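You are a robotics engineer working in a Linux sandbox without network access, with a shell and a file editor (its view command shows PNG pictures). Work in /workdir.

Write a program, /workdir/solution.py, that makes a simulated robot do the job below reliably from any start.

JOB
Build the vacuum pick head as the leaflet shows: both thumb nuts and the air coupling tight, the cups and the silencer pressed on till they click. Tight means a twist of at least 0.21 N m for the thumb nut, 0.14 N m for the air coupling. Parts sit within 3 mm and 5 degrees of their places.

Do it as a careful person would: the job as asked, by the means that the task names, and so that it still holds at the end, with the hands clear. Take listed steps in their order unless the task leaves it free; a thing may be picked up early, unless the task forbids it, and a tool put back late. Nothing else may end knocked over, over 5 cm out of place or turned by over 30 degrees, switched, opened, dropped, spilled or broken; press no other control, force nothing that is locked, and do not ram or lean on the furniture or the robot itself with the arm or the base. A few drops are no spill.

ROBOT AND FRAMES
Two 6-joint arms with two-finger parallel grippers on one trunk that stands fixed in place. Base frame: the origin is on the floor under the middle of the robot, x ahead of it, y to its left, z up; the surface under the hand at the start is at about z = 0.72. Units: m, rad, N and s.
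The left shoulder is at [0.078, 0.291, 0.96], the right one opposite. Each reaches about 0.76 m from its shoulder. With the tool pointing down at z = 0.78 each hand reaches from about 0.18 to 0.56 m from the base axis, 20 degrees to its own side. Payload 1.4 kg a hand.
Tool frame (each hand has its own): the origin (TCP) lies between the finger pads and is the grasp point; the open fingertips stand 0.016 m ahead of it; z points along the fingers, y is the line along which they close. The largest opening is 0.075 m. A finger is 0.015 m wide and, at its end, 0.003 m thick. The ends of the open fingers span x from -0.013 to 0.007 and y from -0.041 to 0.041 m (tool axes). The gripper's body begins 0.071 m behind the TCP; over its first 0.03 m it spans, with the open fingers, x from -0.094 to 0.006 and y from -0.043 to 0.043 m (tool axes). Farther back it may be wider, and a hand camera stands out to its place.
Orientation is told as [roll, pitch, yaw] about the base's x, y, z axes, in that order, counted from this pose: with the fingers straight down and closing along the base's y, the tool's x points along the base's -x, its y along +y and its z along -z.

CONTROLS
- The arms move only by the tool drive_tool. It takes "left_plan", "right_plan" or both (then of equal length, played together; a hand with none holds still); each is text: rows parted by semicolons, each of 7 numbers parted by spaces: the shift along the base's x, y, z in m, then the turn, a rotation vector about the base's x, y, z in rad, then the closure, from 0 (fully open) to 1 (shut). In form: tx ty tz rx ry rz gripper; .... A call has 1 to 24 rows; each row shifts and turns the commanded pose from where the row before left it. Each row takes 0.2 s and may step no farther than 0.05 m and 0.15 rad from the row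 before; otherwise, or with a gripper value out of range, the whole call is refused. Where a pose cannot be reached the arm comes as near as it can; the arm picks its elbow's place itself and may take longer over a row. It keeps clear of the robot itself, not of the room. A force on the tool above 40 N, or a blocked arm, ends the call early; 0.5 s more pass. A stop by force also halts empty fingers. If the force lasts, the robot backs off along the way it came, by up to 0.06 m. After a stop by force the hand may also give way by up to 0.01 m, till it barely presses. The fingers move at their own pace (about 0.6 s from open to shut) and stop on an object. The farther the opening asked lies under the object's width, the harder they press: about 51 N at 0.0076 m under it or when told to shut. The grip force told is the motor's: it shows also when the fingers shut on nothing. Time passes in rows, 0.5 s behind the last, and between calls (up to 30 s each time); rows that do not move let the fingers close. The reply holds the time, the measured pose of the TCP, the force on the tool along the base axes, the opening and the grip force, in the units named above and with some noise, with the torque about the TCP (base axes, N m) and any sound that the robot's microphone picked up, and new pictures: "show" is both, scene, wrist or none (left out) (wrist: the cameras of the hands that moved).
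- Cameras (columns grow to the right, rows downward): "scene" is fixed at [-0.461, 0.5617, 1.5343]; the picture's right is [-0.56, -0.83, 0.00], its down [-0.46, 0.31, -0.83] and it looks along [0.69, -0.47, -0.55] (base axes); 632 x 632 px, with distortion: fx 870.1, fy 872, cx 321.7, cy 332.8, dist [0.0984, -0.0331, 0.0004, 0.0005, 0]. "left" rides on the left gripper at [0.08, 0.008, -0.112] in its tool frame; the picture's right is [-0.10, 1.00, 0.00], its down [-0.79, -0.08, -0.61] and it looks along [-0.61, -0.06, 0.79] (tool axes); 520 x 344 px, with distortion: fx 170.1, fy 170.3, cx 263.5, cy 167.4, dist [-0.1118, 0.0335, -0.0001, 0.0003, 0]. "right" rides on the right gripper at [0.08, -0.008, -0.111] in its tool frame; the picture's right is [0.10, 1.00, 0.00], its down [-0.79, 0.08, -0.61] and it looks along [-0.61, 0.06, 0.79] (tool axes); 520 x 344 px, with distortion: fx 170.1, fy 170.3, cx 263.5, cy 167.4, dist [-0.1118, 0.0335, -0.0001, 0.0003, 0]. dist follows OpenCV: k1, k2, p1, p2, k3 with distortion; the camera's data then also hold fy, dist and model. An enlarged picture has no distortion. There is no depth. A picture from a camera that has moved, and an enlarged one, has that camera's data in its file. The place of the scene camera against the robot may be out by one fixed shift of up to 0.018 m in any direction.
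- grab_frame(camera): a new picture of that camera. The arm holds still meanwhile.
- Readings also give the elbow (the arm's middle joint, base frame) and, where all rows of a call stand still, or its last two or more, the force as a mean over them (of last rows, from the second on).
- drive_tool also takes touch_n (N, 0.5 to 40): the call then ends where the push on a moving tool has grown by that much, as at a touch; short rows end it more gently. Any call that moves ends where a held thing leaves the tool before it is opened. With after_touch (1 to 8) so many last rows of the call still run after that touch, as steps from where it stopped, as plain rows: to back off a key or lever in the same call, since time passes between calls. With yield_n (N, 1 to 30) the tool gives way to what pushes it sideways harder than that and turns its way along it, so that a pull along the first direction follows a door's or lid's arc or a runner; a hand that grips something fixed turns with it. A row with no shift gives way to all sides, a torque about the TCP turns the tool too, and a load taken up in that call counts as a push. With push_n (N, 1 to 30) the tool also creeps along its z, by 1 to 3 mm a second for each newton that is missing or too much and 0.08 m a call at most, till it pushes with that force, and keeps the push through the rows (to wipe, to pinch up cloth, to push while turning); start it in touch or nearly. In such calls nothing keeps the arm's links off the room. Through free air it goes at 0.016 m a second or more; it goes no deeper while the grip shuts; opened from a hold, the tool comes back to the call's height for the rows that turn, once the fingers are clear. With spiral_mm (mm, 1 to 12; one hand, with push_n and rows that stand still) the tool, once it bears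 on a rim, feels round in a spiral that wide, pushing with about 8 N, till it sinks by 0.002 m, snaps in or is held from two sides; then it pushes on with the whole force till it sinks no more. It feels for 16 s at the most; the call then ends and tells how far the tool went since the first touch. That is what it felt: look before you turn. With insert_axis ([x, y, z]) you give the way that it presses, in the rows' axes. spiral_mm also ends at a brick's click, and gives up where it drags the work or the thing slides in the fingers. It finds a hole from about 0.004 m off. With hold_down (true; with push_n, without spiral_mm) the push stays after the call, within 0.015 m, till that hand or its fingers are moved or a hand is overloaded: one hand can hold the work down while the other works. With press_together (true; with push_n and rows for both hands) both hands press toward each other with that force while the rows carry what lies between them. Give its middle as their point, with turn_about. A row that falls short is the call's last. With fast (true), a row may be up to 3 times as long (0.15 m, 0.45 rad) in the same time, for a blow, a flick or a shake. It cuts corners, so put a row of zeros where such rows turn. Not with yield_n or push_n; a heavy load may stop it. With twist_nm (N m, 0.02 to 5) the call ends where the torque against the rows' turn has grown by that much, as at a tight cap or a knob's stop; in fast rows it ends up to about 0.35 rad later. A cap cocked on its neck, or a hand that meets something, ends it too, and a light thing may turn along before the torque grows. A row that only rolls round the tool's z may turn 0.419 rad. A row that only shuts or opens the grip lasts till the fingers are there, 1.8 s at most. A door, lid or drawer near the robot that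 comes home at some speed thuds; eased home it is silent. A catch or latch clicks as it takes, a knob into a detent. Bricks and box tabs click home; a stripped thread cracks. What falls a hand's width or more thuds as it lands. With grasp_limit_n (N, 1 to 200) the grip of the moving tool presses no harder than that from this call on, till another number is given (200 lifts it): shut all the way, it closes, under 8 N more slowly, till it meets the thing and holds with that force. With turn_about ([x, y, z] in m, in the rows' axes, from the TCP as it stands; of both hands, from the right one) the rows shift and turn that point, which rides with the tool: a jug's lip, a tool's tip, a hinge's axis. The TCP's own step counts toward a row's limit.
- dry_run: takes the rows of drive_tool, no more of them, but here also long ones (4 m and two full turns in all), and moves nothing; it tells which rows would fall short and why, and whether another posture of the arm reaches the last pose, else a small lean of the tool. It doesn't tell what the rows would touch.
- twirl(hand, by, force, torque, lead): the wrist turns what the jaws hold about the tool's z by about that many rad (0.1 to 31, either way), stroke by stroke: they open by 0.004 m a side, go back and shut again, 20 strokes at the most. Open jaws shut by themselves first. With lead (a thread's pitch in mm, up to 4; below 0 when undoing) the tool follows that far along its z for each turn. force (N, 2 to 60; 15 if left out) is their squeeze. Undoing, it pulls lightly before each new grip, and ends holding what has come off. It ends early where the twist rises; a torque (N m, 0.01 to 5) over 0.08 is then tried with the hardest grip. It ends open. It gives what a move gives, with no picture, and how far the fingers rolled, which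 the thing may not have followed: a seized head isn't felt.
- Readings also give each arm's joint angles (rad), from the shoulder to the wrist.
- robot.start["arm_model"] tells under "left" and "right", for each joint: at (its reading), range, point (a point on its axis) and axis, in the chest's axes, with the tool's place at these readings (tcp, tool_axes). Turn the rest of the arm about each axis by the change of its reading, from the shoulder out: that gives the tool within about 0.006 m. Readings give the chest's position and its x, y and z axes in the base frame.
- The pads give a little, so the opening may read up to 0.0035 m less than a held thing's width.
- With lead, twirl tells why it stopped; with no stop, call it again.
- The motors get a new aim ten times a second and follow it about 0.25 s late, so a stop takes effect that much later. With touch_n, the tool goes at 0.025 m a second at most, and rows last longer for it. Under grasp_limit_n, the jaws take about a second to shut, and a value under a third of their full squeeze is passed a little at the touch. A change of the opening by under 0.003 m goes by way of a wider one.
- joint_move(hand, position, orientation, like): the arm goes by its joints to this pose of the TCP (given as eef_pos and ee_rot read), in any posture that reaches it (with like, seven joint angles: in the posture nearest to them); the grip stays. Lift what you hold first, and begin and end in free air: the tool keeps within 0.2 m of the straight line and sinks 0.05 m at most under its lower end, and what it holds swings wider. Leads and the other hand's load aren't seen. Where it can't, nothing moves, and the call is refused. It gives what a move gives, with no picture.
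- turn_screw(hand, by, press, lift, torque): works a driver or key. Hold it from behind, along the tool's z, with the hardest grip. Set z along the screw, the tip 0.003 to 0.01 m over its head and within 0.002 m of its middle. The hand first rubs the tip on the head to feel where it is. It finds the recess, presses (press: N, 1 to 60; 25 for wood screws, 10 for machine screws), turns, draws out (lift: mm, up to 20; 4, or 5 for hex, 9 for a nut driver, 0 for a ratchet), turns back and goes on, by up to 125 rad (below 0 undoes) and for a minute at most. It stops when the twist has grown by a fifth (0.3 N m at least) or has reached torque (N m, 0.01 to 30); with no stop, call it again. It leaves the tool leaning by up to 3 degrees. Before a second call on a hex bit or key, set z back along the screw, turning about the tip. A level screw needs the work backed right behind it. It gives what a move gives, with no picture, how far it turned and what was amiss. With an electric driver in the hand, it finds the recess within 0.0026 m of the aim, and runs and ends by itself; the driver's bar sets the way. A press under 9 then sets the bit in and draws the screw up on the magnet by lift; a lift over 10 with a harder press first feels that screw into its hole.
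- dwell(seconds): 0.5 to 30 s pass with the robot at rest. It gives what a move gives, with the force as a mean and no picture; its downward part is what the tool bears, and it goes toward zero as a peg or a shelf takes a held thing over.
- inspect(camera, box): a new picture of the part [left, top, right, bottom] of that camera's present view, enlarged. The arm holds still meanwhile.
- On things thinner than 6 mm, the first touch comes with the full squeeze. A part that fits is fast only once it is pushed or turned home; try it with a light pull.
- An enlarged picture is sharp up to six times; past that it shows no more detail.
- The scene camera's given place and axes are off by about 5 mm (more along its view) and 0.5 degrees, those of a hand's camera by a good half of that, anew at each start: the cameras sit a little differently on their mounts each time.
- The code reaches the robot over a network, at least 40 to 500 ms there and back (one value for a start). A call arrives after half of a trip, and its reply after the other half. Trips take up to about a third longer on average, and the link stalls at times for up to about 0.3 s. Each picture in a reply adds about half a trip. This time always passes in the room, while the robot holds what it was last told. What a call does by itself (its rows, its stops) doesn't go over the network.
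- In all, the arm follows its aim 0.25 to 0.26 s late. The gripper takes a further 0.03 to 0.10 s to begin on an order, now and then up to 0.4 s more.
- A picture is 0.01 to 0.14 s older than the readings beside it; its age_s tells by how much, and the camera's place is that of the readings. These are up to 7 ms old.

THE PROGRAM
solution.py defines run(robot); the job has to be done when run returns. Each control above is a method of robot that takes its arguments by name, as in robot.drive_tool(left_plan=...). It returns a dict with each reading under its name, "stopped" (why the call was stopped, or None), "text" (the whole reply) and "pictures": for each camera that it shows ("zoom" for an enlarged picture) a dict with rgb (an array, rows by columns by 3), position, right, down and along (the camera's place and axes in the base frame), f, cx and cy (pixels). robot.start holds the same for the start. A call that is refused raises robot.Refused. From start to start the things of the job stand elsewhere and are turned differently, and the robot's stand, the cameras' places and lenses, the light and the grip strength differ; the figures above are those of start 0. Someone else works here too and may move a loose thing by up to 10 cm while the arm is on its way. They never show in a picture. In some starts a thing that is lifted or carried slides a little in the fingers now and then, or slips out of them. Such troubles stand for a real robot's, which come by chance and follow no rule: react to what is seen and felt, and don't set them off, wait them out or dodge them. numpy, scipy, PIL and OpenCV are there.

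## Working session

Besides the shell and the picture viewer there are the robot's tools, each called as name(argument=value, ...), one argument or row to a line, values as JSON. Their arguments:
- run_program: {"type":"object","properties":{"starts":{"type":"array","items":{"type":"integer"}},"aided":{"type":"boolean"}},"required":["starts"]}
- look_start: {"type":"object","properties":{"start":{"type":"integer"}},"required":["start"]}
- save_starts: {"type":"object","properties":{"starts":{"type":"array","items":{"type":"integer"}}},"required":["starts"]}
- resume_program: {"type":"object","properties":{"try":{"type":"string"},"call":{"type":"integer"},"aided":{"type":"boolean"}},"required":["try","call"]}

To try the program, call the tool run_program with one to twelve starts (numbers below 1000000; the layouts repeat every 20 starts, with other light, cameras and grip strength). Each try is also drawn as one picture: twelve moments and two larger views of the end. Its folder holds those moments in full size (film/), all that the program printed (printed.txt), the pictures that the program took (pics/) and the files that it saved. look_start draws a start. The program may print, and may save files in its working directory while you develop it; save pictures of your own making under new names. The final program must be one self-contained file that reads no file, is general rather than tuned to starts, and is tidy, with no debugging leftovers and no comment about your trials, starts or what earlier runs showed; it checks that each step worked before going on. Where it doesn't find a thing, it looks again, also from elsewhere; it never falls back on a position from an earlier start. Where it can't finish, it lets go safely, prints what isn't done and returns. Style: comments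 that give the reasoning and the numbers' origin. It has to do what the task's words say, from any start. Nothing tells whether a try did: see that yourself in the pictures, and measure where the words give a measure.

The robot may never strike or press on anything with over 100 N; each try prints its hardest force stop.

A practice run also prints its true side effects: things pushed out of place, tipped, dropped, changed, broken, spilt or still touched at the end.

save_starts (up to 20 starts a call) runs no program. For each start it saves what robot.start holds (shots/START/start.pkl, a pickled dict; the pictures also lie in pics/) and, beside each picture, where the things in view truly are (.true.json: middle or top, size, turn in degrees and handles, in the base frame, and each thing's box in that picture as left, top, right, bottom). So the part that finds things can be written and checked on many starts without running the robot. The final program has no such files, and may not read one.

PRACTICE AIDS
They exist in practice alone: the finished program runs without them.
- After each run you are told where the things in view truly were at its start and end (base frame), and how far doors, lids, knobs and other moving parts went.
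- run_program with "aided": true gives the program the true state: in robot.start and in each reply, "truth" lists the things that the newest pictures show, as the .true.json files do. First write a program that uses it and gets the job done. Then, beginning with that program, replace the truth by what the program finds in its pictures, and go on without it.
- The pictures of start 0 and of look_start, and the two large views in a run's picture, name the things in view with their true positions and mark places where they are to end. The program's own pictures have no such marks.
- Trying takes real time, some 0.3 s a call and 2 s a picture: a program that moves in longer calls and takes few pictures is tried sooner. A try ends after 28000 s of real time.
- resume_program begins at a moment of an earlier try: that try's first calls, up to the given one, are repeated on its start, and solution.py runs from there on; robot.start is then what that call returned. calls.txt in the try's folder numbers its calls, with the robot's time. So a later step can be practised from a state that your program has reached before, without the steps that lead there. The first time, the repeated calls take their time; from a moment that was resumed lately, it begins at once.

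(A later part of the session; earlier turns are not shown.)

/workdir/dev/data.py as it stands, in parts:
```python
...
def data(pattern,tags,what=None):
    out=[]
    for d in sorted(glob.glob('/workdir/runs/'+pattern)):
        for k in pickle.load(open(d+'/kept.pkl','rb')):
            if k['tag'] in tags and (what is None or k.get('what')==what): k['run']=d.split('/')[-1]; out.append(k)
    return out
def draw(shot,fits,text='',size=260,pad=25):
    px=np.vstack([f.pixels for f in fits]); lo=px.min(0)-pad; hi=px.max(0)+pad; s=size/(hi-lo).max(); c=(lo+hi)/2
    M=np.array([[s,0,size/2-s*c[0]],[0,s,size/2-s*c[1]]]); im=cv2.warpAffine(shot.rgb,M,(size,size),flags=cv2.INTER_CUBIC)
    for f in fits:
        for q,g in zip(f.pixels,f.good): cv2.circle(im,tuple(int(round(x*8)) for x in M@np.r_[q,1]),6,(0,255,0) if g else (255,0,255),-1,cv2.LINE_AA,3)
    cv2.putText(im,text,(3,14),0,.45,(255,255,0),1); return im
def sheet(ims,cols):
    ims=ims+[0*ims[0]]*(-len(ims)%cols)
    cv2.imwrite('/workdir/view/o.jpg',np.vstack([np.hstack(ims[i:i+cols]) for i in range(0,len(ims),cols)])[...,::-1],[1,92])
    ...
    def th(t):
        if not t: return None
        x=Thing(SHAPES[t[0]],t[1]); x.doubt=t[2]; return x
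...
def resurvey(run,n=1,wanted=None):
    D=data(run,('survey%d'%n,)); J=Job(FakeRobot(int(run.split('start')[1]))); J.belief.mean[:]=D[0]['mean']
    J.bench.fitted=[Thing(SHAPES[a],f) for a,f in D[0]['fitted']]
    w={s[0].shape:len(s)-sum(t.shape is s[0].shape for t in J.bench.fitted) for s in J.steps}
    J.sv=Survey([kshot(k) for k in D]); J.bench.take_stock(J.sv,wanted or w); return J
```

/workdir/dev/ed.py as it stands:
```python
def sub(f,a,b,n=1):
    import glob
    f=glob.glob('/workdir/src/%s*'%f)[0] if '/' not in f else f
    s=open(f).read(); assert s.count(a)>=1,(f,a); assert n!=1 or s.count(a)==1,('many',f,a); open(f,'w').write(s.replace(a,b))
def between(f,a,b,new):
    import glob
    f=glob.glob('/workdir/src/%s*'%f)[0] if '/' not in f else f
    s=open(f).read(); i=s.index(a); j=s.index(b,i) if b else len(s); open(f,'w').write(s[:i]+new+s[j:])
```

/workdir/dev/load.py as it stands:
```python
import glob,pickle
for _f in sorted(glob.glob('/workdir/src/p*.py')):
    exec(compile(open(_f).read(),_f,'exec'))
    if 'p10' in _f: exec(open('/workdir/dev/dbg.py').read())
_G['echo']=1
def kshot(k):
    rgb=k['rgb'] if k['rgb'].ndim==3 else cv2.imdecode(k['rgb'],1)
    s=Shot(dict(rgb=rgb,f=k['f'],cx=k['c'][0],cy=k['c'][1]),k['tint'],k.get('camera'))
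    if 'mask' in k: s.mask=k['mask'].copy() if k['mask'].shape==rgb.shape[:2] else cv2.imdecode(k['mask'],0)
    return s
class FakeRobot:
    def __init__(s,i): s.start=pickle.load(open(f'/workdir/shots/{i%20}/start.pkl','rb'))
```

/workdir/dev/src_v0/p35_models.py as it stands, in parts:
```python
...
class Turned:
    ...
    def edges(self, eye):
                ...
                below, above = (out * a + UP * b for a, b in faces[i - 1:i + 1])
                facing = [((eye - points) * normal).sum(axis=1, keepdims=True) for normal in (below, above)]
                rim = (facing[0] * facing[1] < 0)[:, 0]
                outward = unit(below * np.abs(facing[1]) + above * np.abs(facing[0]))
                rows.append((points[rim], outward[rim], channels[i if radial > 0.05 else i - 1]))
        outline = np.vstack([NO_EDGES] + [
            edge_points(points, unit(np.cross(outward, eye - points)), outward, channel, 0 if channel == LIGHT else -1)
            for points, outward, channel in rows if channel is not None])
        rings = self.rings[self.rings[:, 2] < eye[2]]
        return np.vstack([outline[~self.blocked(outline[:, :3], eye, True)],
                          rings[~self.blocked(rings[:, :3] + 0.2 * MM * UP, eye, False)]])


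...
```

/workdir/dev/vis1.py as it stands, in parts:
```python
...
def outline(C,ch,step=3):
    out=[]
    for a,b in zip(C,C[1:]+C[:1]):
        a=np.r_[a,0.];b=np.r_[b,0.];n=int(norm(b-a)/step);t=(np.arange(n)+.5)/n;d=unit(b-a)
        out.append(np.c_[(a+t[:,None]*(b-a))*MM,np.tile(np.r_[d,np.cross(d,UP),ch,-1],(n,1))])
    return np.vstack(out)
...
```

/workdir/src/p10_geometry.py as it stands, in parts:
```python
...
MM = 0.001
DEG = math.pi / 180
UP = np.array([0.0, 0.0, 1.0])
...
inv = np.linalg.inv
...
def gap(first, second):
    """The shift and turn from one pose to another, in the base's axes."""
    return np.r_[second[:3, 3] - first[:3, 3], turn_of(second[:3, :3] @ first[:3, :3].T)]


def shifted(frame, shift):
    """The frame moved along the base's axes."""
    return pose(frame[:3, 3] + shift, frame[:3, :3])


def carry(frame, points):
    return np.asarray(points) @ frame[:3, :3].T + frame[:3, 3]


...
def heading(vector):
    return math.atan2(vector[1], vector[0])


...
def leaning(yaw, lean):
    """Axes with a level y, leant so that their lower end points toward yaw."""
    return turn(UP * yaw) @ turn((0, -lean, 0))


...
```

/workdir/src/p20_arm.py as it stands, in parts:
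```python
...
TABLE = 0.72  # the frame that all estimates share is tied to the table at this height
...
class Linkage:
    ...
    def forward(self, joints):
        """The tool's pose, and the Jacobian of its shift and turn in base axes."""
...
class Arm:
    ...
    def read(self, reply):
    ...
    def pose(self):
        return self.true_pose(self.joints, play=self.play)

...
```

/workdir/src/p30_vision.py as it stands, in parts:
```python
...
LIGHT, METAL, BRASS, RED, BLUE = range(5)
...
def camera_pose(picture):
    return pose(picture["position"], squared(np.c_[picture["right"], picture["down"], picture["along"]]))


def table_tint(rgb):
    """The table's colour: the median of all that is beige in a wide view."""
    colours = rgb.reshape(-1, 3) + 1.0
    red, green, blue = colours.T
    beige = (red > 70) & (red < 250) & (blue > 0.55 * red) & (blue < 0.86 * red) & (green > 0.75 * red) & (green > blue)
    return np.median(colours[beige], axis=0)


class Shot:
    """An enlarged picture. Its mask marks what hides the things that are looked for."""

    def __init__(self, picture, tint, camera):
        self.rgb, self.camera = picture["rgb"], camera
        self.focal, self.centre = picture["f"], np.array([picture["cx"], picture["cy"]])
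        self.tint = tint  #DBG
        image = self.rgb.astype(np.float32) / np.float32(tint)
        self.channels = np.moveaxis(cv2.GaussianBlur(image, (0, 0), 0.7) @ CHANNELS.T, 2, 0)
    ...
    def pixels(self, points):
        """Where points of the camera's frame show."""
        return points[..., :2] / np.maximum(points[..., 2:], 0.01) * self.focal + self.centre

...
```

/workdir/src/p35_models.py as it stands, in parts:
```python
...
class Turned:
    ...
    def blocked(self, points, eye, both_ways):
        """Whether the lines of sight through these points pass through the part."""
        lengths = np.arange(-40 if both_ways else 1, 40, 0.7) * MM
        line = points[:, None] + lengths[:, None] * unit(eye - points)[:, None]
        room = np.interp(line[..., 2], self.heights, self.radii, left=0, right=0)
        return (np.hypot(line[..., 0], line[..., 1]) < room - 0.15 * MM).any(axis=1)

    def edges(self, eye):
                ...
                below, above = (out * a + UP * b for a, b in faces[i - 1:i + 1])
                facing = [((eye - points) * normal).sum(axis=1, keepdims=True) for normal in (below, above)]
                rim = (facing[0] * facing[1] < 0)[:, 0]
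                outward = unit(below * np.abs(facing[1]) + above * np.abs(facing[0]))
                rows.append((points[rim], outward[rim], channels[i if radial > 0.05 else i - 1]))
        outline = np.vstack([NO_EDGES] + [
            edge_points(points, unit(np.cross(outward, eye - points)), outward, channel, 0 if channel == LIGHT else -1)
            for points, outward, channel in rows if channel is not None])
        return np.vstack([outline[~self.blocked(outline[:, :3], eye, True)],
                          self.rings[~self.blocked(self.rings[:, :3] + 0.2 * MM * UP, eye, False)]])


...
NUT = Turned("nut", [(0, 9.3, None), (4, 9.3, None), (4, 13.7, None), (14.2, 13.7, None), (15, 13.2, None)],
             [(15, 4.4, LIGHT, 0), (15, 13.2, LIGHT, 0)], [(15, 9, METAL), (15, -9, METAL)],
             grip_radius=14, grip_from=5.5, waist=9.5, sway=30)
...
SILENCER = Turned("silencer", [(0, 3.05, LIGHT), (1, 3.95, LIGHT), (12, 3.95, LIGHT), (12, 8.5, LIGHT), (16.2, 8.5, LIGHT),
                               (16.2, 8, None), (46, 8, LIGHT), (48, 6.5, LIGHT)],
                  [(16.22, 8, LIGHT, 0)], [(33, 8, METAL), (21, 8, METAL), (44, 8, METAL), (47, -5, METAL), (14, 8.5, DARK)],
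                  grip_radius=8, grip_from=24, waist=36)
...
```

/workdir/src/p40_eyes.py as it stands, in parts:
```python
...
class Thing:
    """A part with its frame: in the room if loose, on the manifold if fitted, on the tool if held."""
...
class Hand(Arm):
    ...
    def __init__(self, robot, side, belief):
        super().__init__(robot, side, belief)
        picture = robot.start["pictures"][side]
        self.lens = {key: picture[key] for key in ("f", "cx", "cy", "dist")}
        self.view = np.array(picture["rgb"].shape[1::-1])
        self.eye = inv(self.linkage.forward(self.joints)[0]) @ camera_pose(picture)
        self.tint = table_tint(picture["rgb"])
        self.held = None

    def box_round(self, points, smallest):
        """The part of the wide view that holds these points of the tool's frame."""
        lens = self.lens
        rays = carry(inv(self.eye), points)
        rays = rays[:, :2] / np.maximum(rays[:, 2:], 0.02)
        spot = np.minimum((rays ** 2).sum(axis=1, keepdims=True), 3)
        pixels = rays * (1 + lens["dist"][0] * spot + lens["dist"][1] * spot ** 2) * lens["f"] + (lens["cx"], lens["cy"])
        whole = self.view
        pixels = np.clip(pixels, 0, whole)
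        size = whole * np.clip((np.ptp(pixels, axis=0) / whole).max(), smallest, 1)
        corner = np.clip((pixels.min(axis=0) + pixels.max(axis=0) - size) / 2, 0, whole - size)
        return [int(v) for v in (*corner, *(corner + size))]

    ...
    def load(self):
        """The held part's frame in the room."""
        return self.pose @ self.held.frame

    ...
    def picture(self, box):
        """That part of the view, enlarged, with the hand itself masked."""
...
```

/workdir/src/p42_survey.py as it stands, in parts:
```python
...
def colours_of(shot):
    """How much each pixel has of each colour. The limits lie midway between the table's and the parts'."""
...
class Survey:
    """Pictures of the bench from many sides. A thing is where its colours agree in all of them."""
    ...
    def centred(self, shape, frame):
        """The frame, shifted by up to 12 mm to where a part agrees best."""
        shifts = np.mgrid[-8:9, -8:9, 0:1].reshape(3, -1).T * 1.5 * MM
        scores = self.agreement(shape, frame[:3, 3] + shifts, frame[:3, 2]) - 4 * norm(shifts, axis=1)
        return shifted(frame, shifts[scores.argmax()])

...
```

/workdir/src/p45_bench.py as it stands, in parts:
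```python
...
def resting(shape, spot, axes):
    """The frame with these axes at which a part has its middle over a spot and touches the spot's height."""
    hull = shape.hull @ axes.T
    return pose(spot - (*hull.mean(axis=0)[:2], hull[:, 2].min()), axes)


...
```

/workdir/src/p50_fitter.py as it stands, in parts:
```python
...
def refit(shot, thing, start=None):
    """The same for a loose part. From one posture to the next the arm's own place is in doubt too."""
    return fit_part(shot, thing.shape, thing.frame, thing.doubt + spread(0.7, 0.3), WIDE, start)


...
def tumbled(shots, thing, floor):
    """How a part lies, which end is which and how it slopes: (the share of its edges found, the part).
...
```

View /workdir/view/o.jpg

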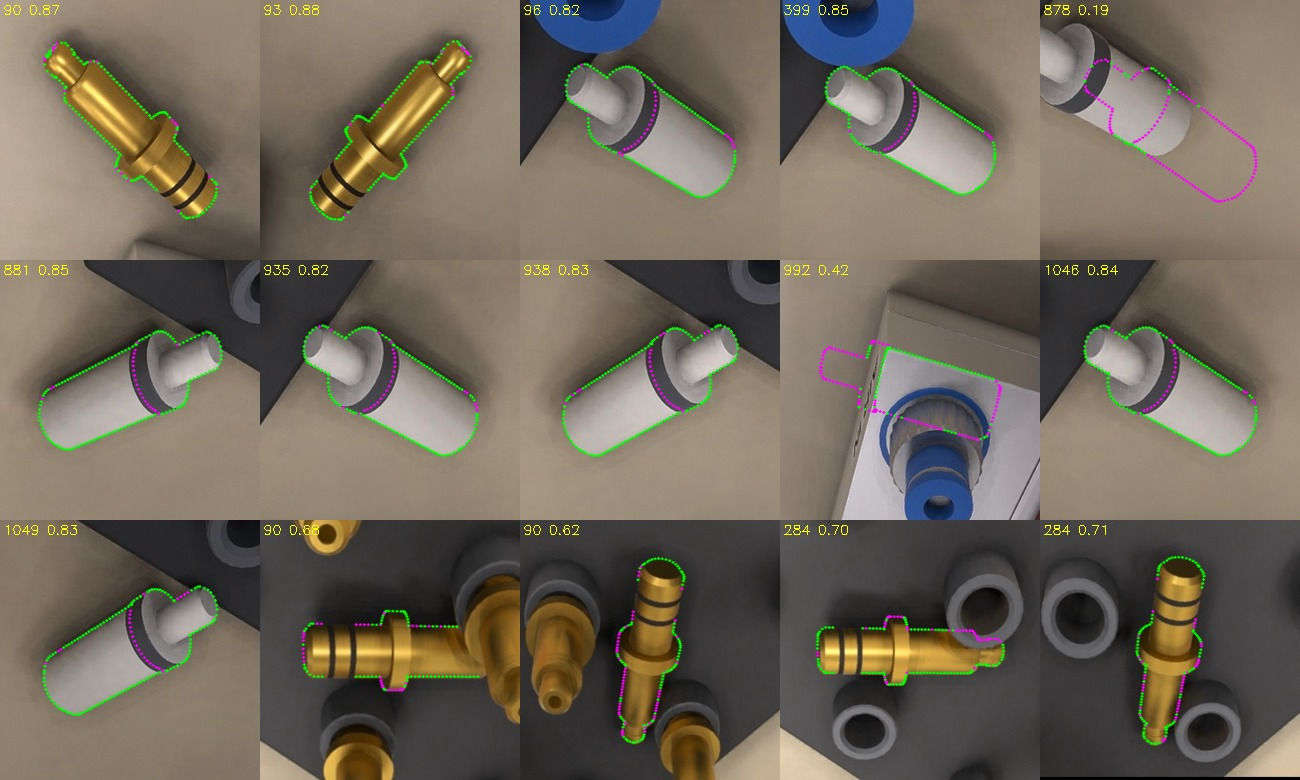

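```bash
cd /workdir && python3 - <<'E'
exec(open('dev/ed.py').read())
sub('p35','''        return np.vstack([outline[~self.blocked(outline[:, :3], eye, True)],
                          self.rings[~self.blocked(self.rings[:, :3] + 0.2 * MM * UP, eye, False)]])''','''        rings = self.rings[self.rings[:, 2] < eye[2]]
        return np.vstack([outline[~self.blocked(outline[:, :3], eye, True)],
                          rings[~self.blocked(rings[:, :3] + 0.2 * MM * UP, eye, False)]])''')
sub('p35','[(16.22, 8, LIGHT, 0)]','[(16.22, 8, LIGHT, -1)]')
E
echo == 30; grep -E "stock|TROUBLE|nut|not in" runs/031_start30/trace.txt | grep -v stroke | cut -c1-300 | head -40; echo == 38;  grep -B4 -A7 -E "not in" runs/031_start38/trace.txt | cut -c1-520 | head -14; echo == 34; grep -B4 -A7 -E "not in" runs/031_start34/trace.txt | cut -c1-520 | head -30;  echo == 31; grep -B5 -A1 "cannot reach" runs/031_start31/trace.txt | cut -c1-250
```

```text
== 30
[87 118s] stock stem:6 keeper:1 nut:1 cup:6 coupling:1 silencer:1 least 0.58 lying []
[318 390s] plan the nut at -126 mm along the manifold right 11.97 [ 0.624 -0.272  0.741] 2.86 24.00
[322 400s] part 97/0.93 nut [-0.516  0.181  0.06  -0.174  0.131  0.   ] 
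[330 408s] load 77/0.93 nut [ 0.151 -0.144 -0.048 -0.334  0.41  -0.   ] 
[333 414s] load 81/0.96 nut [ 0.157 -0.011 -0.04  -0.051 -0.187  0.   ] 
[340 422s] plan the nut at -126 mm along the manifold left 1.26 [0.361 0.122 0.729] -30.89 16.00
[344 432s] part 101/0.97 nut [-0.6 -1.   2.3 -0.2 -0.2  0. ] 
[353 441s] load 71/0.86 nut [0.353 0.147 0.145 0.031 0.093 0.   ] 
[356 445s] load 75/0.90 nut [-0.01   0.022 -0.018  0.08   0.102  0.   ] 
[368 457s] seat 93/0.89 nut [ 0.2 -0.2  7.8  0.2  0.5  0. ] 
[448 614s] seat 91/0.88 nut [ 0.216 -0.106  0.184  0.129  0.621  0.   ] 
[448 614s] DONE the nut at -126 mm along the manifold 0.18 [[0.514, 0.064, -98.0]]
[448 614s] TROUBLE no nut is found within reach
[459 631s] seat 20/0.19 nut [-0.2 -0.1 -1.5  0.2 -0.6  0. ] PIC
[496 682s] stock stem:0 keeper:0 nut:1 cup:6 coupling:1 silencer:1 least 0.58 lying []
[496 682s] plan the nut at +126 mm along the manifold right 2.28 [ 0.638 -0.22   0.741] 7.94 32.00
[500 694s] part 17/0.16 nut [-4.4 -6.8 -1.6  0.1  0.3  0. ] PIC
[500 694s] TROUBLE a nut is not where it was
[510 707s] seat 21/0.20 nut [-0.  -0.  -1.2  0.2 -0.1  0. ] PIC
[547 756s] stock stem:0 keeper:0 nut:1 cup:6 coupling:1 silencer:1 least 0.49 lying []
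[547 756s] plan the nut at +126 mm along the manifold right 2.20 [ 0.636 -0.226  0.741] 7.37 24.00
[551 768s] part 98/0.94 nut [-0.7  2.7 -0.  -0.4  0.1  0. ] 
[559 776s] load 78/0.93 nut [-0.001 -0.145 -0.261 -0.13   0.418  0.   ] 
[562 780s] load 81/0.96 nut [ 0.027  0.031 -0.056 -0.015 -0.013  0.   ] 
[586 801s] not in (-0.1 -0.7 2.5|-0.0) (1.2 -0.3 0.9|-0.1) (0.9 -0.2 0.6|-0.0) (1.1 0.1 0.4|-0.0) (0.7 0.0 0.7|0.0) (0.8 0.3 1.2|-0.0) (0.7 0.0 0.6|-0.0) (0.7 -0.0 0.3|0.0) (0.7 -0.0 0.3|0.0) (0.6 0.4 0.3|0.1) (0.7 0.5 0.5|-0.1) (0.5 0.5 0.3|-0.1) (0.5 0.5 0.3|-0.1) (0.5 0.5 0.5|-0.0) (0.5 0.4 0.3|0
[586 801s] TROUBLE the nut does not go in
[595 812s] load 80/0.95 nut [ 0.062  0.018 -0.034  0.046  0.079 -0.   ] 
[607 824s] seat 96/0.92 nut [ 0.1 -0.2  7.9  0.6  0.4  0. ] 
[656 948s] seat 98/0.94 nut [ 0.199 -0.156  0.598  0.491  0.59   0.   ] 
[656 948s] DONE the nut at +126 mm along the manifold 0.60 [[0.514, 0.064, -98.0]]
[930 1324s] not in (-0.3 1.7 1.1|-0.0) (0.7 1.1 -0.1|0.0) (0.3 1.0 -0.2|0.0) (0.2 0.9 -0.3|0.1) (0.2 0.5 -0.5|0.1) (0.0 0.1 -0.5|0.0) (0.1 0.1 -0.5|-0.0) (0.6 0.0 -0.4|0.0) (0.8 -0.1 0.0|0.0) (1.1 0.3 -0.6|-0.1) (1.0 0.2 -0.4|-0.0) (1.5 0.3 0.1|-0.1) (0.9 0.2 -0.2|-0.1) (0.5 0.2 -0.5|-0.1) (0.0 -0.3
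[930 1324s] TROUBLE the silencer does not go in
== 38
[278 340s] grip [-0.6 -0.2 -1.1]
[283 345s] load 84/0.98 nut [ 0.06   0.085 -0.121 -0.168  0.194  0.   ] 
[286 350s] load 84/0.99 nut [ 0.083 -0.069  0.029 -0.031 -0.04  -0.   ] 
[287 350s] man 334/0.92 0.00 [-0.22  -0.107 -0.299 -0.14  -0.149  0.14 ] 
[309 370s] not in (0.2 -1.2 3.2|-0.3) (2.2 -1.6 -0.4|-0.2) (2.7 -1.3 -0.1|-0.2) (1.5 -0.8 -0.2|-0.1) (1.5 -0.8 -0.3|-0.1) (1.5 -0.8 -0.4|-0.1) (1.5 -0.7 -0.5|0.1) (1.6 -0.7 -0.4|0.1) (1.6 -0.5 -0.4|0.2) (2.1 -0.2 -0.5|-0.2) (2.1 -0.2 -0.4|-0.2) (2.0 -0.1 -0.4|0.1) (1.7 -0.4 -0.4|0.3) (1.5 0.6 -0.6|0.4) (1.3 -1.4 0.1|0.3) (1.1 -1.5 -0.2|0.1) (1.1 -1.5 -0.2|0.1) (1.1 -1.2 -0.2|0.1) (1.1 -0.9 -0.4|-0.0) (1.0 -0.5 -0.3|-0.3)
[309 370s] TROUBLE the nut does not go in
[315 377s] man 654/0.99 0.03 [-1.2  0.6 -0.3 -0.1 -0.   0.1] 
[318 382s] load 84/0.99 nut [ 0.031  0.034 -0.035  0.19   0.203 -0.   ] 
[319 382s] man 323/0.88 0.00 [ 0.7 -1.   0.  -0.1 -0.1  0. ] 
[325 389s] in 1 (-0.1 0.6 2.2|0.2) (0.0 0.0 -1.6|-0.1) (-2.2 -0.2 -5.3|-0.3)
[328 392s] strokes left 0.00 [ 70. -70.]
[331 397s] man 268/0.95 0.00 [ 0.1 -1.2 -1.2 -0.1  0.  -0.2] 
== 34
[247 297s] grip [-0.5 -0.3 -2.5]
[252 302s] load 63/0.80 stem [-0.7 -0.7 -0.4 -1.1  0.   0. ] 
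[255 305s] load 70/0.88 stem [ 0.11   0.069 -0.053  0.108 -0.023 -0.   ] 
[256 305s] man 254/0.98 0.00 [ 2.3 -0.5 -0.6  0.2 -0.2  0.3] 
[279 326s] not in (-0.7 0.4 0.7|0.0) (0.5 -0.4 0.1|0.2) (0.7 -0.2 0.1|0.2) (0.7 -0.4 -0.3|0.2) (0.7 -0.6 -0.2|0.0) (0.6 -0.6 -0.2|-0.0) (0.1 -0.4 -0.6|-0.1) (0.5 0.0 -0.6|-0.0) (0.8 0.4 -0.4|-0.3) (0.4 0.8 -0.6|-0.2) (0.7 0.6 -0.5|-0.2) (1.1 0.4 0.3|0.0) (0.7 0.3 -0.1|0.2) (0.3 0.2 -0.3|0.2) (0.1 -0.1 -0.6|0.2) (-0.9 -0.6 -0.6|-0.1) (-0.3 -0.4 -0.5|-0.1) (-0.3 -0.6 -0.2|-0.0) (-0.3 -0.2 -0.9|0.0) (0.1 0.1 -0.8|0.0)
[279 326s] TROUBLE the stem does not go in
[285 331s] man 759/0.99 0.03 [ 0.5  0.   1.5 -0.1  0.   0. ] 
[288 335s] load 72/0.90 stem [ 0.051  0.125 -0.067  0.181  0.004  0.   ] 
[289 335s] man 248/0.98 0.00 [-1.   1.3 -0.9  0.2 -0.1 -0.1] 
[311 355s] not in (2.1 -0.3 0.7|0.3) (1.7 -0.0 0.1|0.2) (1.7 -0.1 0.1|0.2) (1.5 -0.3 -0.4|0.2) (1.3 -0.2 -0.3|0.0) (0.9 -0.4 -0.3|-0.1) (0.8 -0.2 -0.5|-0.1) (1.0 -0.2 -0.5|-0.1) (1.5 0.1 -0.3|-0.1) (1.3 0.3 -0.4|-0.3) (0.5 0.6 -1.0|-0.1) (0.8 0.6 -0.7|-0.1) (0.7 0.6 -0.8|-0.1) (0.8 0.1 -0.4|0.0) (0.8 -0.1 -0.9|0.1) (0.5 -0.2 -0.9|0.2) (0.3 -0.5 -1.0|0.3) (0.5 -1.1 -0.7|0.1) (0.5 -0.6 -0.9|0.1) (0.6 -0.6 -0.7|0.0)
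[311 355s] TROUBLE the stem does not go in
[317 360s] man 762/0.99 0.03 [-0.1  0.1  1.3  0.   0.   0.1] 
[320 365s] load 74/0.93 stem [ 0.078  0.012 -0.094  0.03   0.017  0.   ] 
[321 365s] man 249/0.99 0.00 [-0.6  3.1 -0.7  0.3 -0.1 -0.1] 
[342 383s] in 17 (2.0 0.2 0.9|-0.0) (1.4 0.2 0.0|0.0) (1.2 0.1 -0.5|0.1) (1.2 -0.0 -0.8|0.1) (0.9 -0.4 -0.6|0.2) (0.6 -0.8 -0.6|0.1) (0.4 -0.2 -1.0|0.1) (0.3 -0.0 -1.0|0.1) (0.7 0.5 -0.9|0.1) (1.0 0.6 -1.2|0.1) (0.7 0.4 -1.0|-0.2) (0.8 0.7 -0.6|-0.2) (0.9 0.5 -0.4|-0.2) (0.3 0.6 -1.0|0.2) (0.1 0.0 -0.5|0.3) (-0.2 -0.2 -0.8|0.1) (-0.3 -0.4 -0.8|0.0) (0.3 -0.6 -0.3|-0.0) (-2.0 0.1 -7.4|-0.1)
[344 386s] pressed 4 [-1.1 -0.2 -0.7 -0.  -0.   0. ] 
[349 390s] man 244/0.98 0.00 [-0.751  0.792 -0.053  0.13  -0.108 -0.06 ] 
== 31
[495 732s] tighten 0.32 [ -2.2 -36.5  46.6 -36.8  -4.5  35.5] [[0.537, -0.109, 0.773, -84.0, 0]]
[496 733s] tighten 0.31 [ -2.8 -32.6  38.9 -31.8  -2.8  39.3] [[0.537, -0.109, 0.773, -85.0, 0]]
[497 734s] tighten 0.31 [ -1.9 -33.6  43.  -34.6  -1.   46. ] [[0.537, -0.109, 0.773, -86.0, 0]]
[498 735s] tighten 0.38 [ -6.2 -31.5  36.  -30.5  -5.5  43.7] [[0.537, -0.109, 0.773, -87.0, 0]]
[499 736s] tighten 0.37 [ -3.3 -34.9  42.3 -35.4  -2.3  47.9] [[0.537, -0.109, 0.773, -88.0, 0]]
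[501 739s] TROUBLE the right hand cannot reach [ 0.53 -0.11  0.81]
[508 745s] man 831/1.00 0.03 [-0.9  0.4  1.5 -0.1 -0.3  0.5] 
```

```bash
cd /workdir && grep -n "spiral" -r dev | cut -c1-250; grep -il -E "spiral|first touch" runs/*/printed.txt runs/*/calls.txt runs/*/trace.txt 2>/dev/null | head; cat > dev/b6.py <<'E'
import re,glob,sys,numpy as np
from collections import defaultdict
C=defaultdict(list); F=defaultdict(list)
for d in sorted(glob.glob('runs/%s*'%sys.argv[1])):
    name=None
    for l in open(d+'/trace.txt'):
        m=re.match(r'\[.*?\] load \S+ (\w+)',l)
        if m: name=m[1]
        m=re.match(r'\[.*?\] (not in|in (\d+)) (.*)',l)
        if m:
            C[name].append(int(m[2]) if m[2] else 99)
            t=np.array([x.replace('|',' ').split() for x in re.findall(r'\((.*?)\)',m[3])],float)
            F[name].append(np.r_[t[0,:3],t[1,:3]])
np.set_printoptions(precision=2,suppress=True)
for n in C: print(n,sorted(C[n]),'\n   mean',np.mean(F[n],0),'sd',np.std(F[n],0))
E
python3 dev/b6.py 031
```

```text
dev/e8.py:11:            r = L.drive([], still=2, push_n=10, spiral_mm=sp); SAY('spiral', where(L, H, tg), 'F', L.force, r['clock'], [t['centre'] for t in _TRUTH[0] if 'stem' in t['name'] and t['centre'][1] < .15])
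runs/013_start0/printed.txt
stem [0, 0, 0, 0, 0, 0, 0, 0, 0, 0, 0, 0, 0, 0, 0, 0, 0, 0, 0, 0, 0, 0, 0, 0, 0, 1, 1, 1, 1, 1, 1, 1, 1, 1, 1, 1, 1, 1, 1, 1, 1, 1, 1, 1, 1, 1, 1, 1, 1, 1, 1, 1, 1, 1, 1, 1, 1, 1, 1, 1, 1, 2, 3, 3, 4, 4, 6, 8, 14, 14, 17, 99, 99] 
   mean [-0.11 -0.05  2.04  0.36 -0.4  -2.44] sd [1.05 0.78 1.75 0.83 0.57 1.78]
keeper [0, 0, 0, 0, 1, 1, 1, 1, 2, 2, 3] 
   mean [ 0.26  0.5   3.26  0.39 -0.11 -3.99] sd [1.64 0.77 2.1  0.96 0.82 2.47]
nut [0, 0, 0, 0, 0, 0, 1, 1, 1, 1, 1, 1, 1, 1, 1, 1, 1, 1, 2, 14, 99, 99] 
   mean [-0.15 -0.23  2.    0.11 -0.05 -1.33] sd [0.65 0.84 0.99 0.93 0.71 1.29]
cup [0, 0, 0, 0, 0, 0, 0, 0, 0, 1, 1, 1, 1, 1, 1, 1, 1, 1, 1, 1, 1, 1, 1, 1, 1, 1, 1, 1, 1, 1, 1, 1, 1, 1, 1, 1, 1, 1, 1, 1, 1, 1, 1, 1, 1, 1, 1, 1, 1, 2, 3, 3, 11] 
   mean [-0.1   0.29  2.33  0.29  0.71 -1.97] sd [0.81 0.84 1.42 0.53 0.75 1.27]
coupling [0, 0, 0, 1, 1, 1, 1, 3] 
   mean [-0.38 -0.14  2.55  0.59 -0.96 -2.04] sd [0.48 0.77 1.08 1.34 0.81 0.58]
silencer [1, 1, 1, 1, 4, 15, 99, 99, 99, 99, 99, 99, 99, 99, 99, 99, 99, 99, 99, 99, 99] 
   mean [-0.29  0.1   1.99  0.75 -0.73 -0.59] sd [1.08 0.59 1.28 1.06 0.93 0.9 ]
```

```bash
cd /workdir && cat dev/e8.py; cut -c1-330 runs/013_start0/printed.txt | head -60
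```

```text
def run(robot):
    try:
        B, L, R = RESTORE(robot, _BLOB)
        off = np.array([.0015, .005, 0])
        H = pick(L, STEM, np.r_[.314, .259, .732] + off, 0, 0)
        tg = np.array([-48, 0, 0]) * MM
        for o, sp in (((-2, 0, 0), 3), ((0, 3, 0), 4), ((2, -2, 0), 6), ((1.2, 1.2, 0), 2)):
            at = lambda z: holding(H, carry(B.manifold, tg) + UP * z + np.array(o) * MM, -.6, 0)
            L.move(at(.05), at(.014)); L.rest(); H = see_both(L, STEM, H)
            L.correct(at(.006)); L.correct(at(-.003), stride=.003); SAY('touch', where(L, H, tg), L.force)
            r = L.drive([], still=2, push_n=10, spiral_mm=sp); SAY('spiral', where(L, H, tg), 'F', L.force, r['clock'], [t['centre'] for t in _TRUTH[0] if 'stem' in t['name'] and t['centre'][1] < .15])
            L.drive([], still=2); SAY('still', where(L, H, tg), 'F', L.force)
            L.command = L.joints.copy()
            for i in range(2):
                cmd_shift(L, UP * .02, still=1); SAY('out', where(L, H, tg), 'F', L.force, gap(L.linkage.forward(L.command)[0], L.linkage.forward(L.joints)[0]) * 1e3)
            L.command = L.joints.copy()
    finally: SAVE()
[52] part_stem 85/0.76 [-2.75 -0.05 -0.2   0.34  0.08  0.  ]
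[53] part_stem 86/0.75 [-0.14  0.14 -0.07  0.43  0.2   0.  ]
[56] at grip [ 0.6   1.11  0.14  2.34  3.5  -1.15]
[60] settled [ 0.59  0.81  0.16  0.9  -1.5  -1.37]
[61] gripped 10.8 51.2 [ 0.33  0.59  0.44 -0.11 -0.59 -1.03]
[62] force [-5.4 -0.2 -1.5]
[65] held_stem 46/0.79 [ 0.23 -0.11 -0.35 -0.57  0.54 -0.  ]
[68] both 226/0.93 54/0.95 [ 0.21 -0.21 -0.38 -2.01  2.85 -0.54] [ 0.16  0.02 -0.11  0.21 -0.08]
[70] touch [-0.42 -1.19 -5.45] [ 2.9 -2.  -1.9]
   [71] left stopped=None the left tool went since the first touch: [0.0, -0.0002, 0.0]
[71] spiral [ -0.04  -2.35 -21.98] F [-0.4   0.53  9.24] 107.7 [[0.447, 0.034, 0.761]]
[72] still [ -0.14  -2.35 -22.17] F [ 2.07 -0.62 10.79]
[73] out [ -0.4   -2.49 -21.52] F [-1.7  2.   4.3] [ -0.1   -0.1  -19.3    0.24   3.6    4.96]
[74] out [ -1.55  -1.79 -17.38] F [-0.3  0.6 -1.2] [ -1.1    0.4  -35.1    4.48   9.16   6.97]
[77] both 222/0.91 47/0.82 [ 0.24 -0.29  0.06 -2.62  1.85 -1.37] [-0.12  0.07 -0.09  0.11  0.32]
[79] touch [-0.38  2.76 -1.03] [ 5.6 -4.1 -0.3]
   [80] left stopped=None the left tool went since the first touch: [-0.0002, -0.0001, 0.0]
[80] spiral [ 0.02  2.11 -2.79] F [-0.76  0.63  9.55] 135.8 [[0.446, 0.037, 0.781]]
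[81] still [ 0.13  2.02 -2.7 ] F [-2.83  1.99  9.92]
[82] out [-0.05  2.12 -1.68] F [-4.2  2.9  3.4] [ -0.1    0.3  -19.    -0.59  -0.8    3.  ]
[83] out [-1.59  3.14  2.28] F [-1.1  1.1 -1.2] [ -1.2    1.   -34.9    8.3   11.27   4.  ]
[86] both 225/0.93 53/0.93 [ 0.2  -0.17 -0.41 -1.85  2.48 -0.53] [ 0.03 -0.05 -0.07 -0.08  0.06]
[88] touch [ 0.54 -1.24 -4.14] [11.6 -7.1 -2.2]
   [89] left stopped=None the left tool went since the first touch: [-0.0013, 0.0002, 0.0003]
[89] spiral [  0.51  -1.55 -22.63] F [0.28 0.58 9.22] 165.3 [[0.447, 0.034, 0.761]]
[90] still [  0.22  -2.27 -22.34] F [ 2.85 -1.2  12.01]
[91] out [  0.04  -2.33 -21.24] F [ 4.6 -2.5  5. ] [ -0.2   -0.1  -18.9   -1.61   1.18  -2.09]
[92] out [ -1.2   -1.34 -20.28] F [ 2.6 -2.4 -0.3] [ -1.     1.2  -37.9    0.54   5.8   -2.13]
[95] both 234/0.96 57/0.97 [ 0.88 -0.51 -0.57 -3.41 -0.11 -2.39] [-0.06  0.01 -0.09  0.05  0.22]
[97] touch [-0.33 -0.25  0.42] [-0.1 -1.2  0.8]
   [98] left stopped=stopped in row 2 (left hand): it sank and bears again, or is held from two sides; the commanded pose is now the measured one the left tool went since the first touch: [0.0011, -0.0003, -0.0191] | stopped in row 2 (left hand): it sank and bears again, or is held from two sides; the commanded pose is now the m
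[98] spiral [ -0.09  -1.   -20.08] F [ 2.8  -1.99  6.39] 181.1 [[0.447, 0.034, 0.762]]
[99] still [  0.16  -1.19 -20.5 ] F [ 1.87 -1.03  0.32]
[100] out [ -0.09  -0.76 -10.87] F [-0.2  0.4 -1.3] [  0.2    0.8  -10.3    2.99   4.01  -1.  ]
[101] out [-1.31 -0.05 10.07] F [ 0.5  0.8 -2.2] [-1.    1.5  -9.3   4.78  6.42 -0.  ]
```

```bash
cd /workdir && cat > dev/b7.py <<'E'
exec(open('/workdir/dev/data.py').read())
_G['echo']=0
import sys
for d in sorted(glob.glob('runs/%s*'%sys.argv[1])):
    run=d[5:]
    for n in (1,2,3):
        if not data(run,('survey%d'%n,)): continue
        J=resurvey(run,n); L=J.bench.loose
        print(run,n,' '.join('%s:%s'%(s[:4],','.join('%d%s'%(100*getattr(t,'score',1),'' if t.stands else 'L') for t in L if t.shape.name==s)) for s in ('stem','nut','cup','coupling','silencer')),[(t.shape.name,t.frame[:3,3].round(3),t.frame[:3,2].round(2)) for t in L if not t.stands and t.shape is SILENCER],flush=True)
E
time python3 dev/b7.py 031
```

```text
031_start21 1 stem:87,87,84,84,82,80 nut:90,89 cup:74,74,78,73,72,70 coup:65 sile:88 []
031_start23 1 stem:86,85,77,75,74,74 nut:93,90 cup:77,77,77,76,76,75 coup:62 sile:89 []
031_start26 1 stem:75,72,71,70,68,56L nut:90,90 cup:80,78,78,78,77,77 coup:58 sile:82 []
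031_start26 2 stem:59L nut:93,90 cup:81,79,79,77,77,74 coup:65 sile:75 []
031_start26 3 stem:55L nut:90,90 cup:81,80,80,79,76,74 coup:52 sile:66 []
031_start27 1 stem:85,85,83,83,82,80 nut:90,90 cup:79,80,78,78,77,77 coup:55 sile:82 []
031_start29 1 stem:85,84,79,78,75,74 nut:75,71 cup:77,76,72,70,65,62 coup:64 sile:76 []
031_start30 1 stem:79,76,76,74,77,70 nut:71,58L cup:67,63,62,60,57,60 coup:58 sile:84 []
031_start30 2 stem: nut:58 cup:64,62,61,65,58,58 coup:58 sile:86 []
031_start30 3 stem: nut:49 cup:73,71,70,59,58L,56 coup:62 sile:89 []
031_start31 1 stem:80,80,79,79,78,77 nut:87,83 cup:79,77,77,75,78,74 coup:56 sile:78 []
031_start32 1 stem:77,76,76,76,75,73 nut:92,91 cup:76,76,73,71,69,67 coup:53 sile:79 []
031_start33 1 stem:86,81,81,79,78,77 nut:92,90 cup:78,77,76,75,72L,75 coup:48 sile:88 []
031_start34 1 stem:80,80,66,58,59,60 nut:72,67 cup:76,73,70,73,69,67 coup:58 sile:58 []
031_start38 1 stem:85,77,75,75,74,73 nut:92,92 cup:76,76,75,74,71,67 coup:57 sile:91 []
031_start39 1 stem:81,78,77,76,76,63L nut:91,91 cup:76,72,70,67,70,67 coup:55 sile:50L [('silencer', array([0.59, 0.29, 0.73]), array([ 0.97, -0.26,  0.  ]))]
031_start39 2 stem: nut:90,89 cup:73,71,71,69,68,65 coup:63 sile:49L [('silencer', array([0.59, 0.28, 0.73]), array([ 0.97, -0.26,  0.  ]))]
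031_start39 3 stem: nut: cup: coup: sile:54L [('silencer', array([0.59, 0.28, 0.73]), array([ 0.97, -0.26,  0.  ]))]
real	1m38.306s
user	1m36.143s
sys	0m4.870s
```

```bash
cd /workdir && python3 - <<'E'
exec(open('dev/ed.py').read())
between('p50','def tumbled(','    results = [(0, thing)]','''def tumbled(shots, thing, floor):
    """Whether a part stands or lies, which end is which and how it slopes: (the share of its edges found, the part).

    It is fitted from many guesses in each picture, and the best of those are tried in all pictures.
    """
    shape, painted = thing.shape, UP * thing.shape.paint[0][0] * MM
    spot = np.r_[carry(thing.frame, painted)[:2], floor]
    frames = [pose(spot)] + [resting(shape, spot, leaning(heading(-thing.frame[:3, 2]) + spin * DEG, tilt * DEG))
                             for spin in (0, -15, 15, 180, 165, 195) for tilt in (75, 90, 105)]
    guesses = [Thing(shape, shifted(frame, (spot - carry(frame, painted)) * (1, 1, 0))) for frame in frames]
    candidates = []
    for shot in shots:
        survey = Survey([shot])
        fits = [refit(shot, guess, start) for guess in guesses for start in (guess.frame, survey.centred(shape, guess.frame))]
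        candidates += [Thing(shape, fit.place) for fit in sorted(fits, key=lambda fit: -fit.share)[:4]]
''')
E
cat > dev/b8.py <<'E'
exec(open('/workdir/dev/data.py').read())
ims=[]
P=np.array([.635,-.223,.747])
for n in (1,2):
  for k in data('031_start30',('survey%d'%n,)):
    s=kshot(k); p=s.pixels(carry(inv(s.camera),P))
    if 20<p[0]<500 and 20<p[1]<330:
        M=np.array([[3,0,130-3*p[0]],[0,3,130-3*p[1]]]); ims.append(cv2.warpAffine(s.rgb,M,(260,260),flags=cv2.INTER_CUBIC))
        ims.append(cv2.warpAffine(cv2.cvtColor(np.uint8(colours_of(s)[METAL]*255),cv2.COLOR_GRAY2RGB),M,(260,260)))
ims=ims[:12]
for k in data('031_start30',('part',),'nut'):
    s=kshot(k); th=Thing(NUT,k['camera']@k['guess'])
    fs=[refit(s,th,st) for st in (th.frame,Survey([s]).centred(NUT,th.frame))]; print(k['n'],[f.share for f in fs],[gap(th.frame,f.place)[:3]*1e3 for f in fs])
    ims.append(draw(s,fs,str(k['n']),260,60))
    if k['n']==500: ims.append(cv2.resize(cv2.cvtColor(np.uint8(colours_of(s)[METAL]*255),cv2.COLOR_GRAY2RGB),(260,260)))
sheet(ims,6)
E
python3 dev/b8.py
```

```text
322 [np.float64(0.9326923076923077), np.float64(0.9326923076923077)] [array([-0.55,  0.18,  0.09]), array([-0.55,  0.18,  0.09])]
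344 [np.float64(0.9807692307692307), np.float64(0.9807692307692307)] [array([-0.63, -0.98,  2.34]), array([-0.63, -0.98,  2.34])]
500 [np.float64(0.9711538461538461), np.float64(0.18269230769230768)] [array([-2.75, -3.05, -0.13]), array([-3.95, -6.43, -1.89])]
551 [np.float64(0.9423076923076923), np.float64(0.9423076923076923)] [array([-0.7 ,  2.7 ,  0.01]), array([-0.7 ,  2.7 ,  0.01])]
```

View /workdir/view/o.jpg

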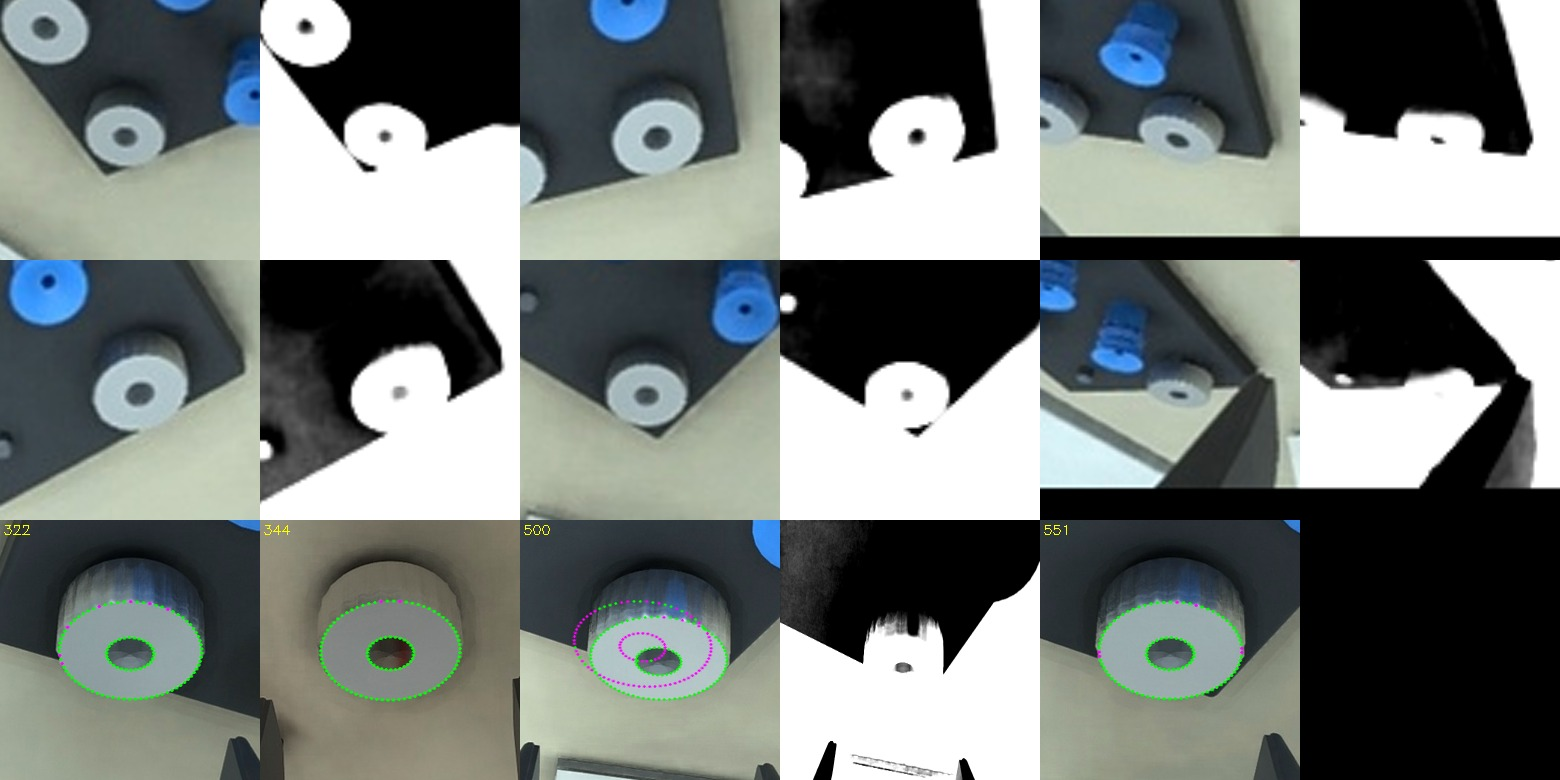

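```bash
cd /workdir && python3 - <<'E'
exec(open('dev/ed.py').read())
between('p30','def table_tint(rgb):','class Shot:','''def wide_pixels(picture, points):
    """Where points of the camera's frame show in its wide view, which is distorted."""
    rays = points[:, :2] / np.maximum(points[:, 2:], 0.02)
    spot = np.minimum((rays ** 2).sum(axis=1, keepdims=True), 3)
    first, second = picture["dist"][:2]
    return rays * (1 + first * spot + second * spot ** 2) * picture["f"] + (picture["cx"], picture["cy"])


def table_tint(picture):
    """The table's colour in a wide view: the median over the bench, of all that is not dark."""
    points = np.mgrid[0.2:0.6:0.01, -0.5:0.5:0.01, TABLE:TABLE + 1].reshape(3, -1).T
    pixels = wide_pixels(picture, carry(inv(camera_pose(picture)), points)).astype(int)
    columns, rows = pixels[((pixels >= 0) & (pixels < picture["rgb"].shape[1::-1])).all(axis=1)].T
    colours = picture["rgb"][rows, columns] + 1.0
    light = colours.mean(axis=1, keepdims=True)
    bright = light[:, 0] > 0.6 * np.percentile(light, 75)
    return np.median((colours / light)[bright], axis=0) * np.median(light[bright])


''')
sub('p40','''        picture = robot.start["pictures"][side]
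        self.lens = {key: picture[key] for key in ("f", "cx", "cy", "dist")}
        self.view = np.array(picture["rgb"].shape[1::-1])
        self.eye = inv(self.linkage.forward(self.joints)[0]) @ camera_pose(picture)
        self.tint = table_tint(picture["rgb"])
''','''        self.wide_view = robot.start["pictures"][side]
        self.eye = inv(self.linkage.forward(self.joints)[0]) @ camera_pose(self.wide_view)
        self.tint = table_tint(self.wide_view)
''')
between('p40','        lens = self.lens\n','        size = whole','''        whole = np.array(self.wide_view["rgb"].shape[1::-1])
        pixels = np.clip(wide_pixels(self.wide_view, carry(inv(self.eye), points)), 0, whole)
''')
E
cat > dev/b9.py <<'E'
exec(open('/workdir/dev/load.py').read())
def old(rgb):
    colours = rgb.reshape(-1, 3) + 1.0
    red, green, blue = colours.T
    beige = (red > 70) & (red < 250) & (blue > 0.55 * red) & (blue < 0.86 * red) & (green > 0.75 * red) & (green > blue)
    return np.median(colours[beige], axis=0)
np.set_printoptions(precision=3)
ims=[]
for d in sorted(glob.glob('shots/*'),key=lambda s:int(s[6:])):
    st=pickle.load(open(d+'/start.pkl','rb')); o=[]
    for side in ('left','right'):
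        p=st['pictures'][side]; t=table_tint(p); q=old(p['rgb']); o.append('%s/%3d new-old %s %+3d'%(t[[0,2]]/t[1],t[1],t[[0,2]]/t[1]-q[[0,2]]/q[1],t[1]-q[1]))
        h=p['rgb']/t; h=h/h.mean(2,keepdims=True); ok=np.abs(h-1).max(2)<.035
        im=p['rgb'].copy(); im[ok]=im[ok]//2+np.uint8([0,100,0]); ims.append(cv2.resize(im,(195,129)))
    print(d,*o)
ims=ims[:80]; ims+=[0*ims[0]]*(-len(ims)%8)
cv2.imwrite('view/o.jpg',np.vstack([np.hstack(ims[i:i+8]) for i in range(0,len(ims),8)])[...,::-1])
E
ls shots
```

```text
0
1
10
11
12
13
14
15
16
17
18
19
2
3
4
5
6
7
8
9
```

save_starts(
  starts=[21,22,23,24,25,26,27,28,29,30,31,32,33,34,35,36,37,38,39,20],
)

```text
shots/21: start.pkl, pics/000_scene.true.json, pics/000_right.true.json, pics/000_left.true.json
shots/22: start.pkl, pics/000_scene.true.json, pics/000_right.true.json, pics/000_left.true.json
shots/23: start.pkl, pics/000_scene.true.json, pics/000_right.true.json, pics/000_left.true.json
shots/24: start.pkl, pics/000_scene.true.json, pics/000_right.true.json, pics/000_left.true.json
shots/25: start.pkl, pics/000_scene.true.json, pics/000_right.true.json, pics/000_left.true.json
shots/26: start.pkl, pics/000_scene.true.json, pics/000_right.true.json, pics/000_left.true.json
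shots/27: start.pkl, pics/000_scene.true.json, pics/000_right.true.json, pics/000_left.true.json
shots/28: start.pkl, pics/000_scene.true.json, pics/000_right.true.json, pics/000_left.true.json
shots/29: start.pkl, pics/000_scene.true.json, pics/000_right.true.json, pics/000_left.true.json
shots/30: start.pkl, pics/000_scene.true.json, pics/000_right.true.json, pics/000_left.true.json
shots/31: start.pkl, pics/000_scene.true.json, pics/000_right.true.json, pics/000_left.true.json
shots/32: start.pkl, pics/000_scene.true.json, pics/000_right.true.json, pics/000_left.true.json
shots/33: start.pkl, pics/000_scene.true.json, pics/000_right.true.json, pics/000_left.true.json
shots/34: start.pkl, pics/000_scene.true.json, pics/000_right.true.json, pics/000_left.true.json
shots/35: start.pkl, pics/000_scene.true.json, pics/000_right.true.json, pics/000_left.true.json
shots/36: start.pkl, pics/000_scene.true.json, pics/000_right.true.json, pics/000_left.true.json
shots/37: start.pkl, pics/000_scene.true.json, pics/000_right.true.json, pics/000_left.true.json
shots/38: start.pkl, pics/000_scene.true.json, pics/000_right.true.json, pics/000_left.true.json
shots/39: start.pkl, pics/000_scene.true.json, pics/000_right.true.json, pics/000_left.true.json
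shots/20: start.pkl, pics/000_scene.true.json, pics/000_right.true.json, pics/000_left.true.json
```

```bash
cd /workdir && sed -i 's/shots\/{i%20}/shots\/{i if i<40 else i%20}/' dev/load.py && python3 dev/b9.py | awk '{print}' | cut -c1-140 | sed -n '1,40p' | grep -E "shots/(30|34|29|0|5|11|27) "
```

```text
shots/0 [1.12  0.842]/129 new-old [-0.002 -0.005]  -1 [1.065 0.869]/141 new-old [-0.002  0.01 ]  +6
shots/5 [1.046 0.87 ]/153 new-old [0.    0.007]  +0 [1.103 0.835]/153 new-old [-0.002  0.001]  +2
shots/11 [1.079 0.877]/142 new-old [ 0.001 -0.   ] -11 [1.045 0.93 ]/112 new-old [-0.011  0.035] -11
shots/27 [1.07 0.85]/157 new-old [-0.001  0.011] -10 [1.109 0.811]/121 new-old [ 0.009 -0.004]  -8
shots/29 [1.084 0.893]/162 new-old [0.002 0.011]  -7 [1.027 0.92 ]/145 new-old [-0.083  0.022] +27
shots/30 [1.023 0.883]/160 new-old [-0.007  0.014]  -7 [0.95  0.923]/189 new-old [-0.134  0.106] +58
shots/34 [1.096 0.89 ]/172 new-old [0.003 0.009] -20 [1.047 0.96 ]/151 new-old [-0.107  0.025] +28/workdir/dev/b9.py:13: RuntimeWarning: invalid value encountered in divide
  h=p['rgb']/t; h=h/h.mean(2,keepdims=True); ok=np.abs(h-1).max(2)<.035
```

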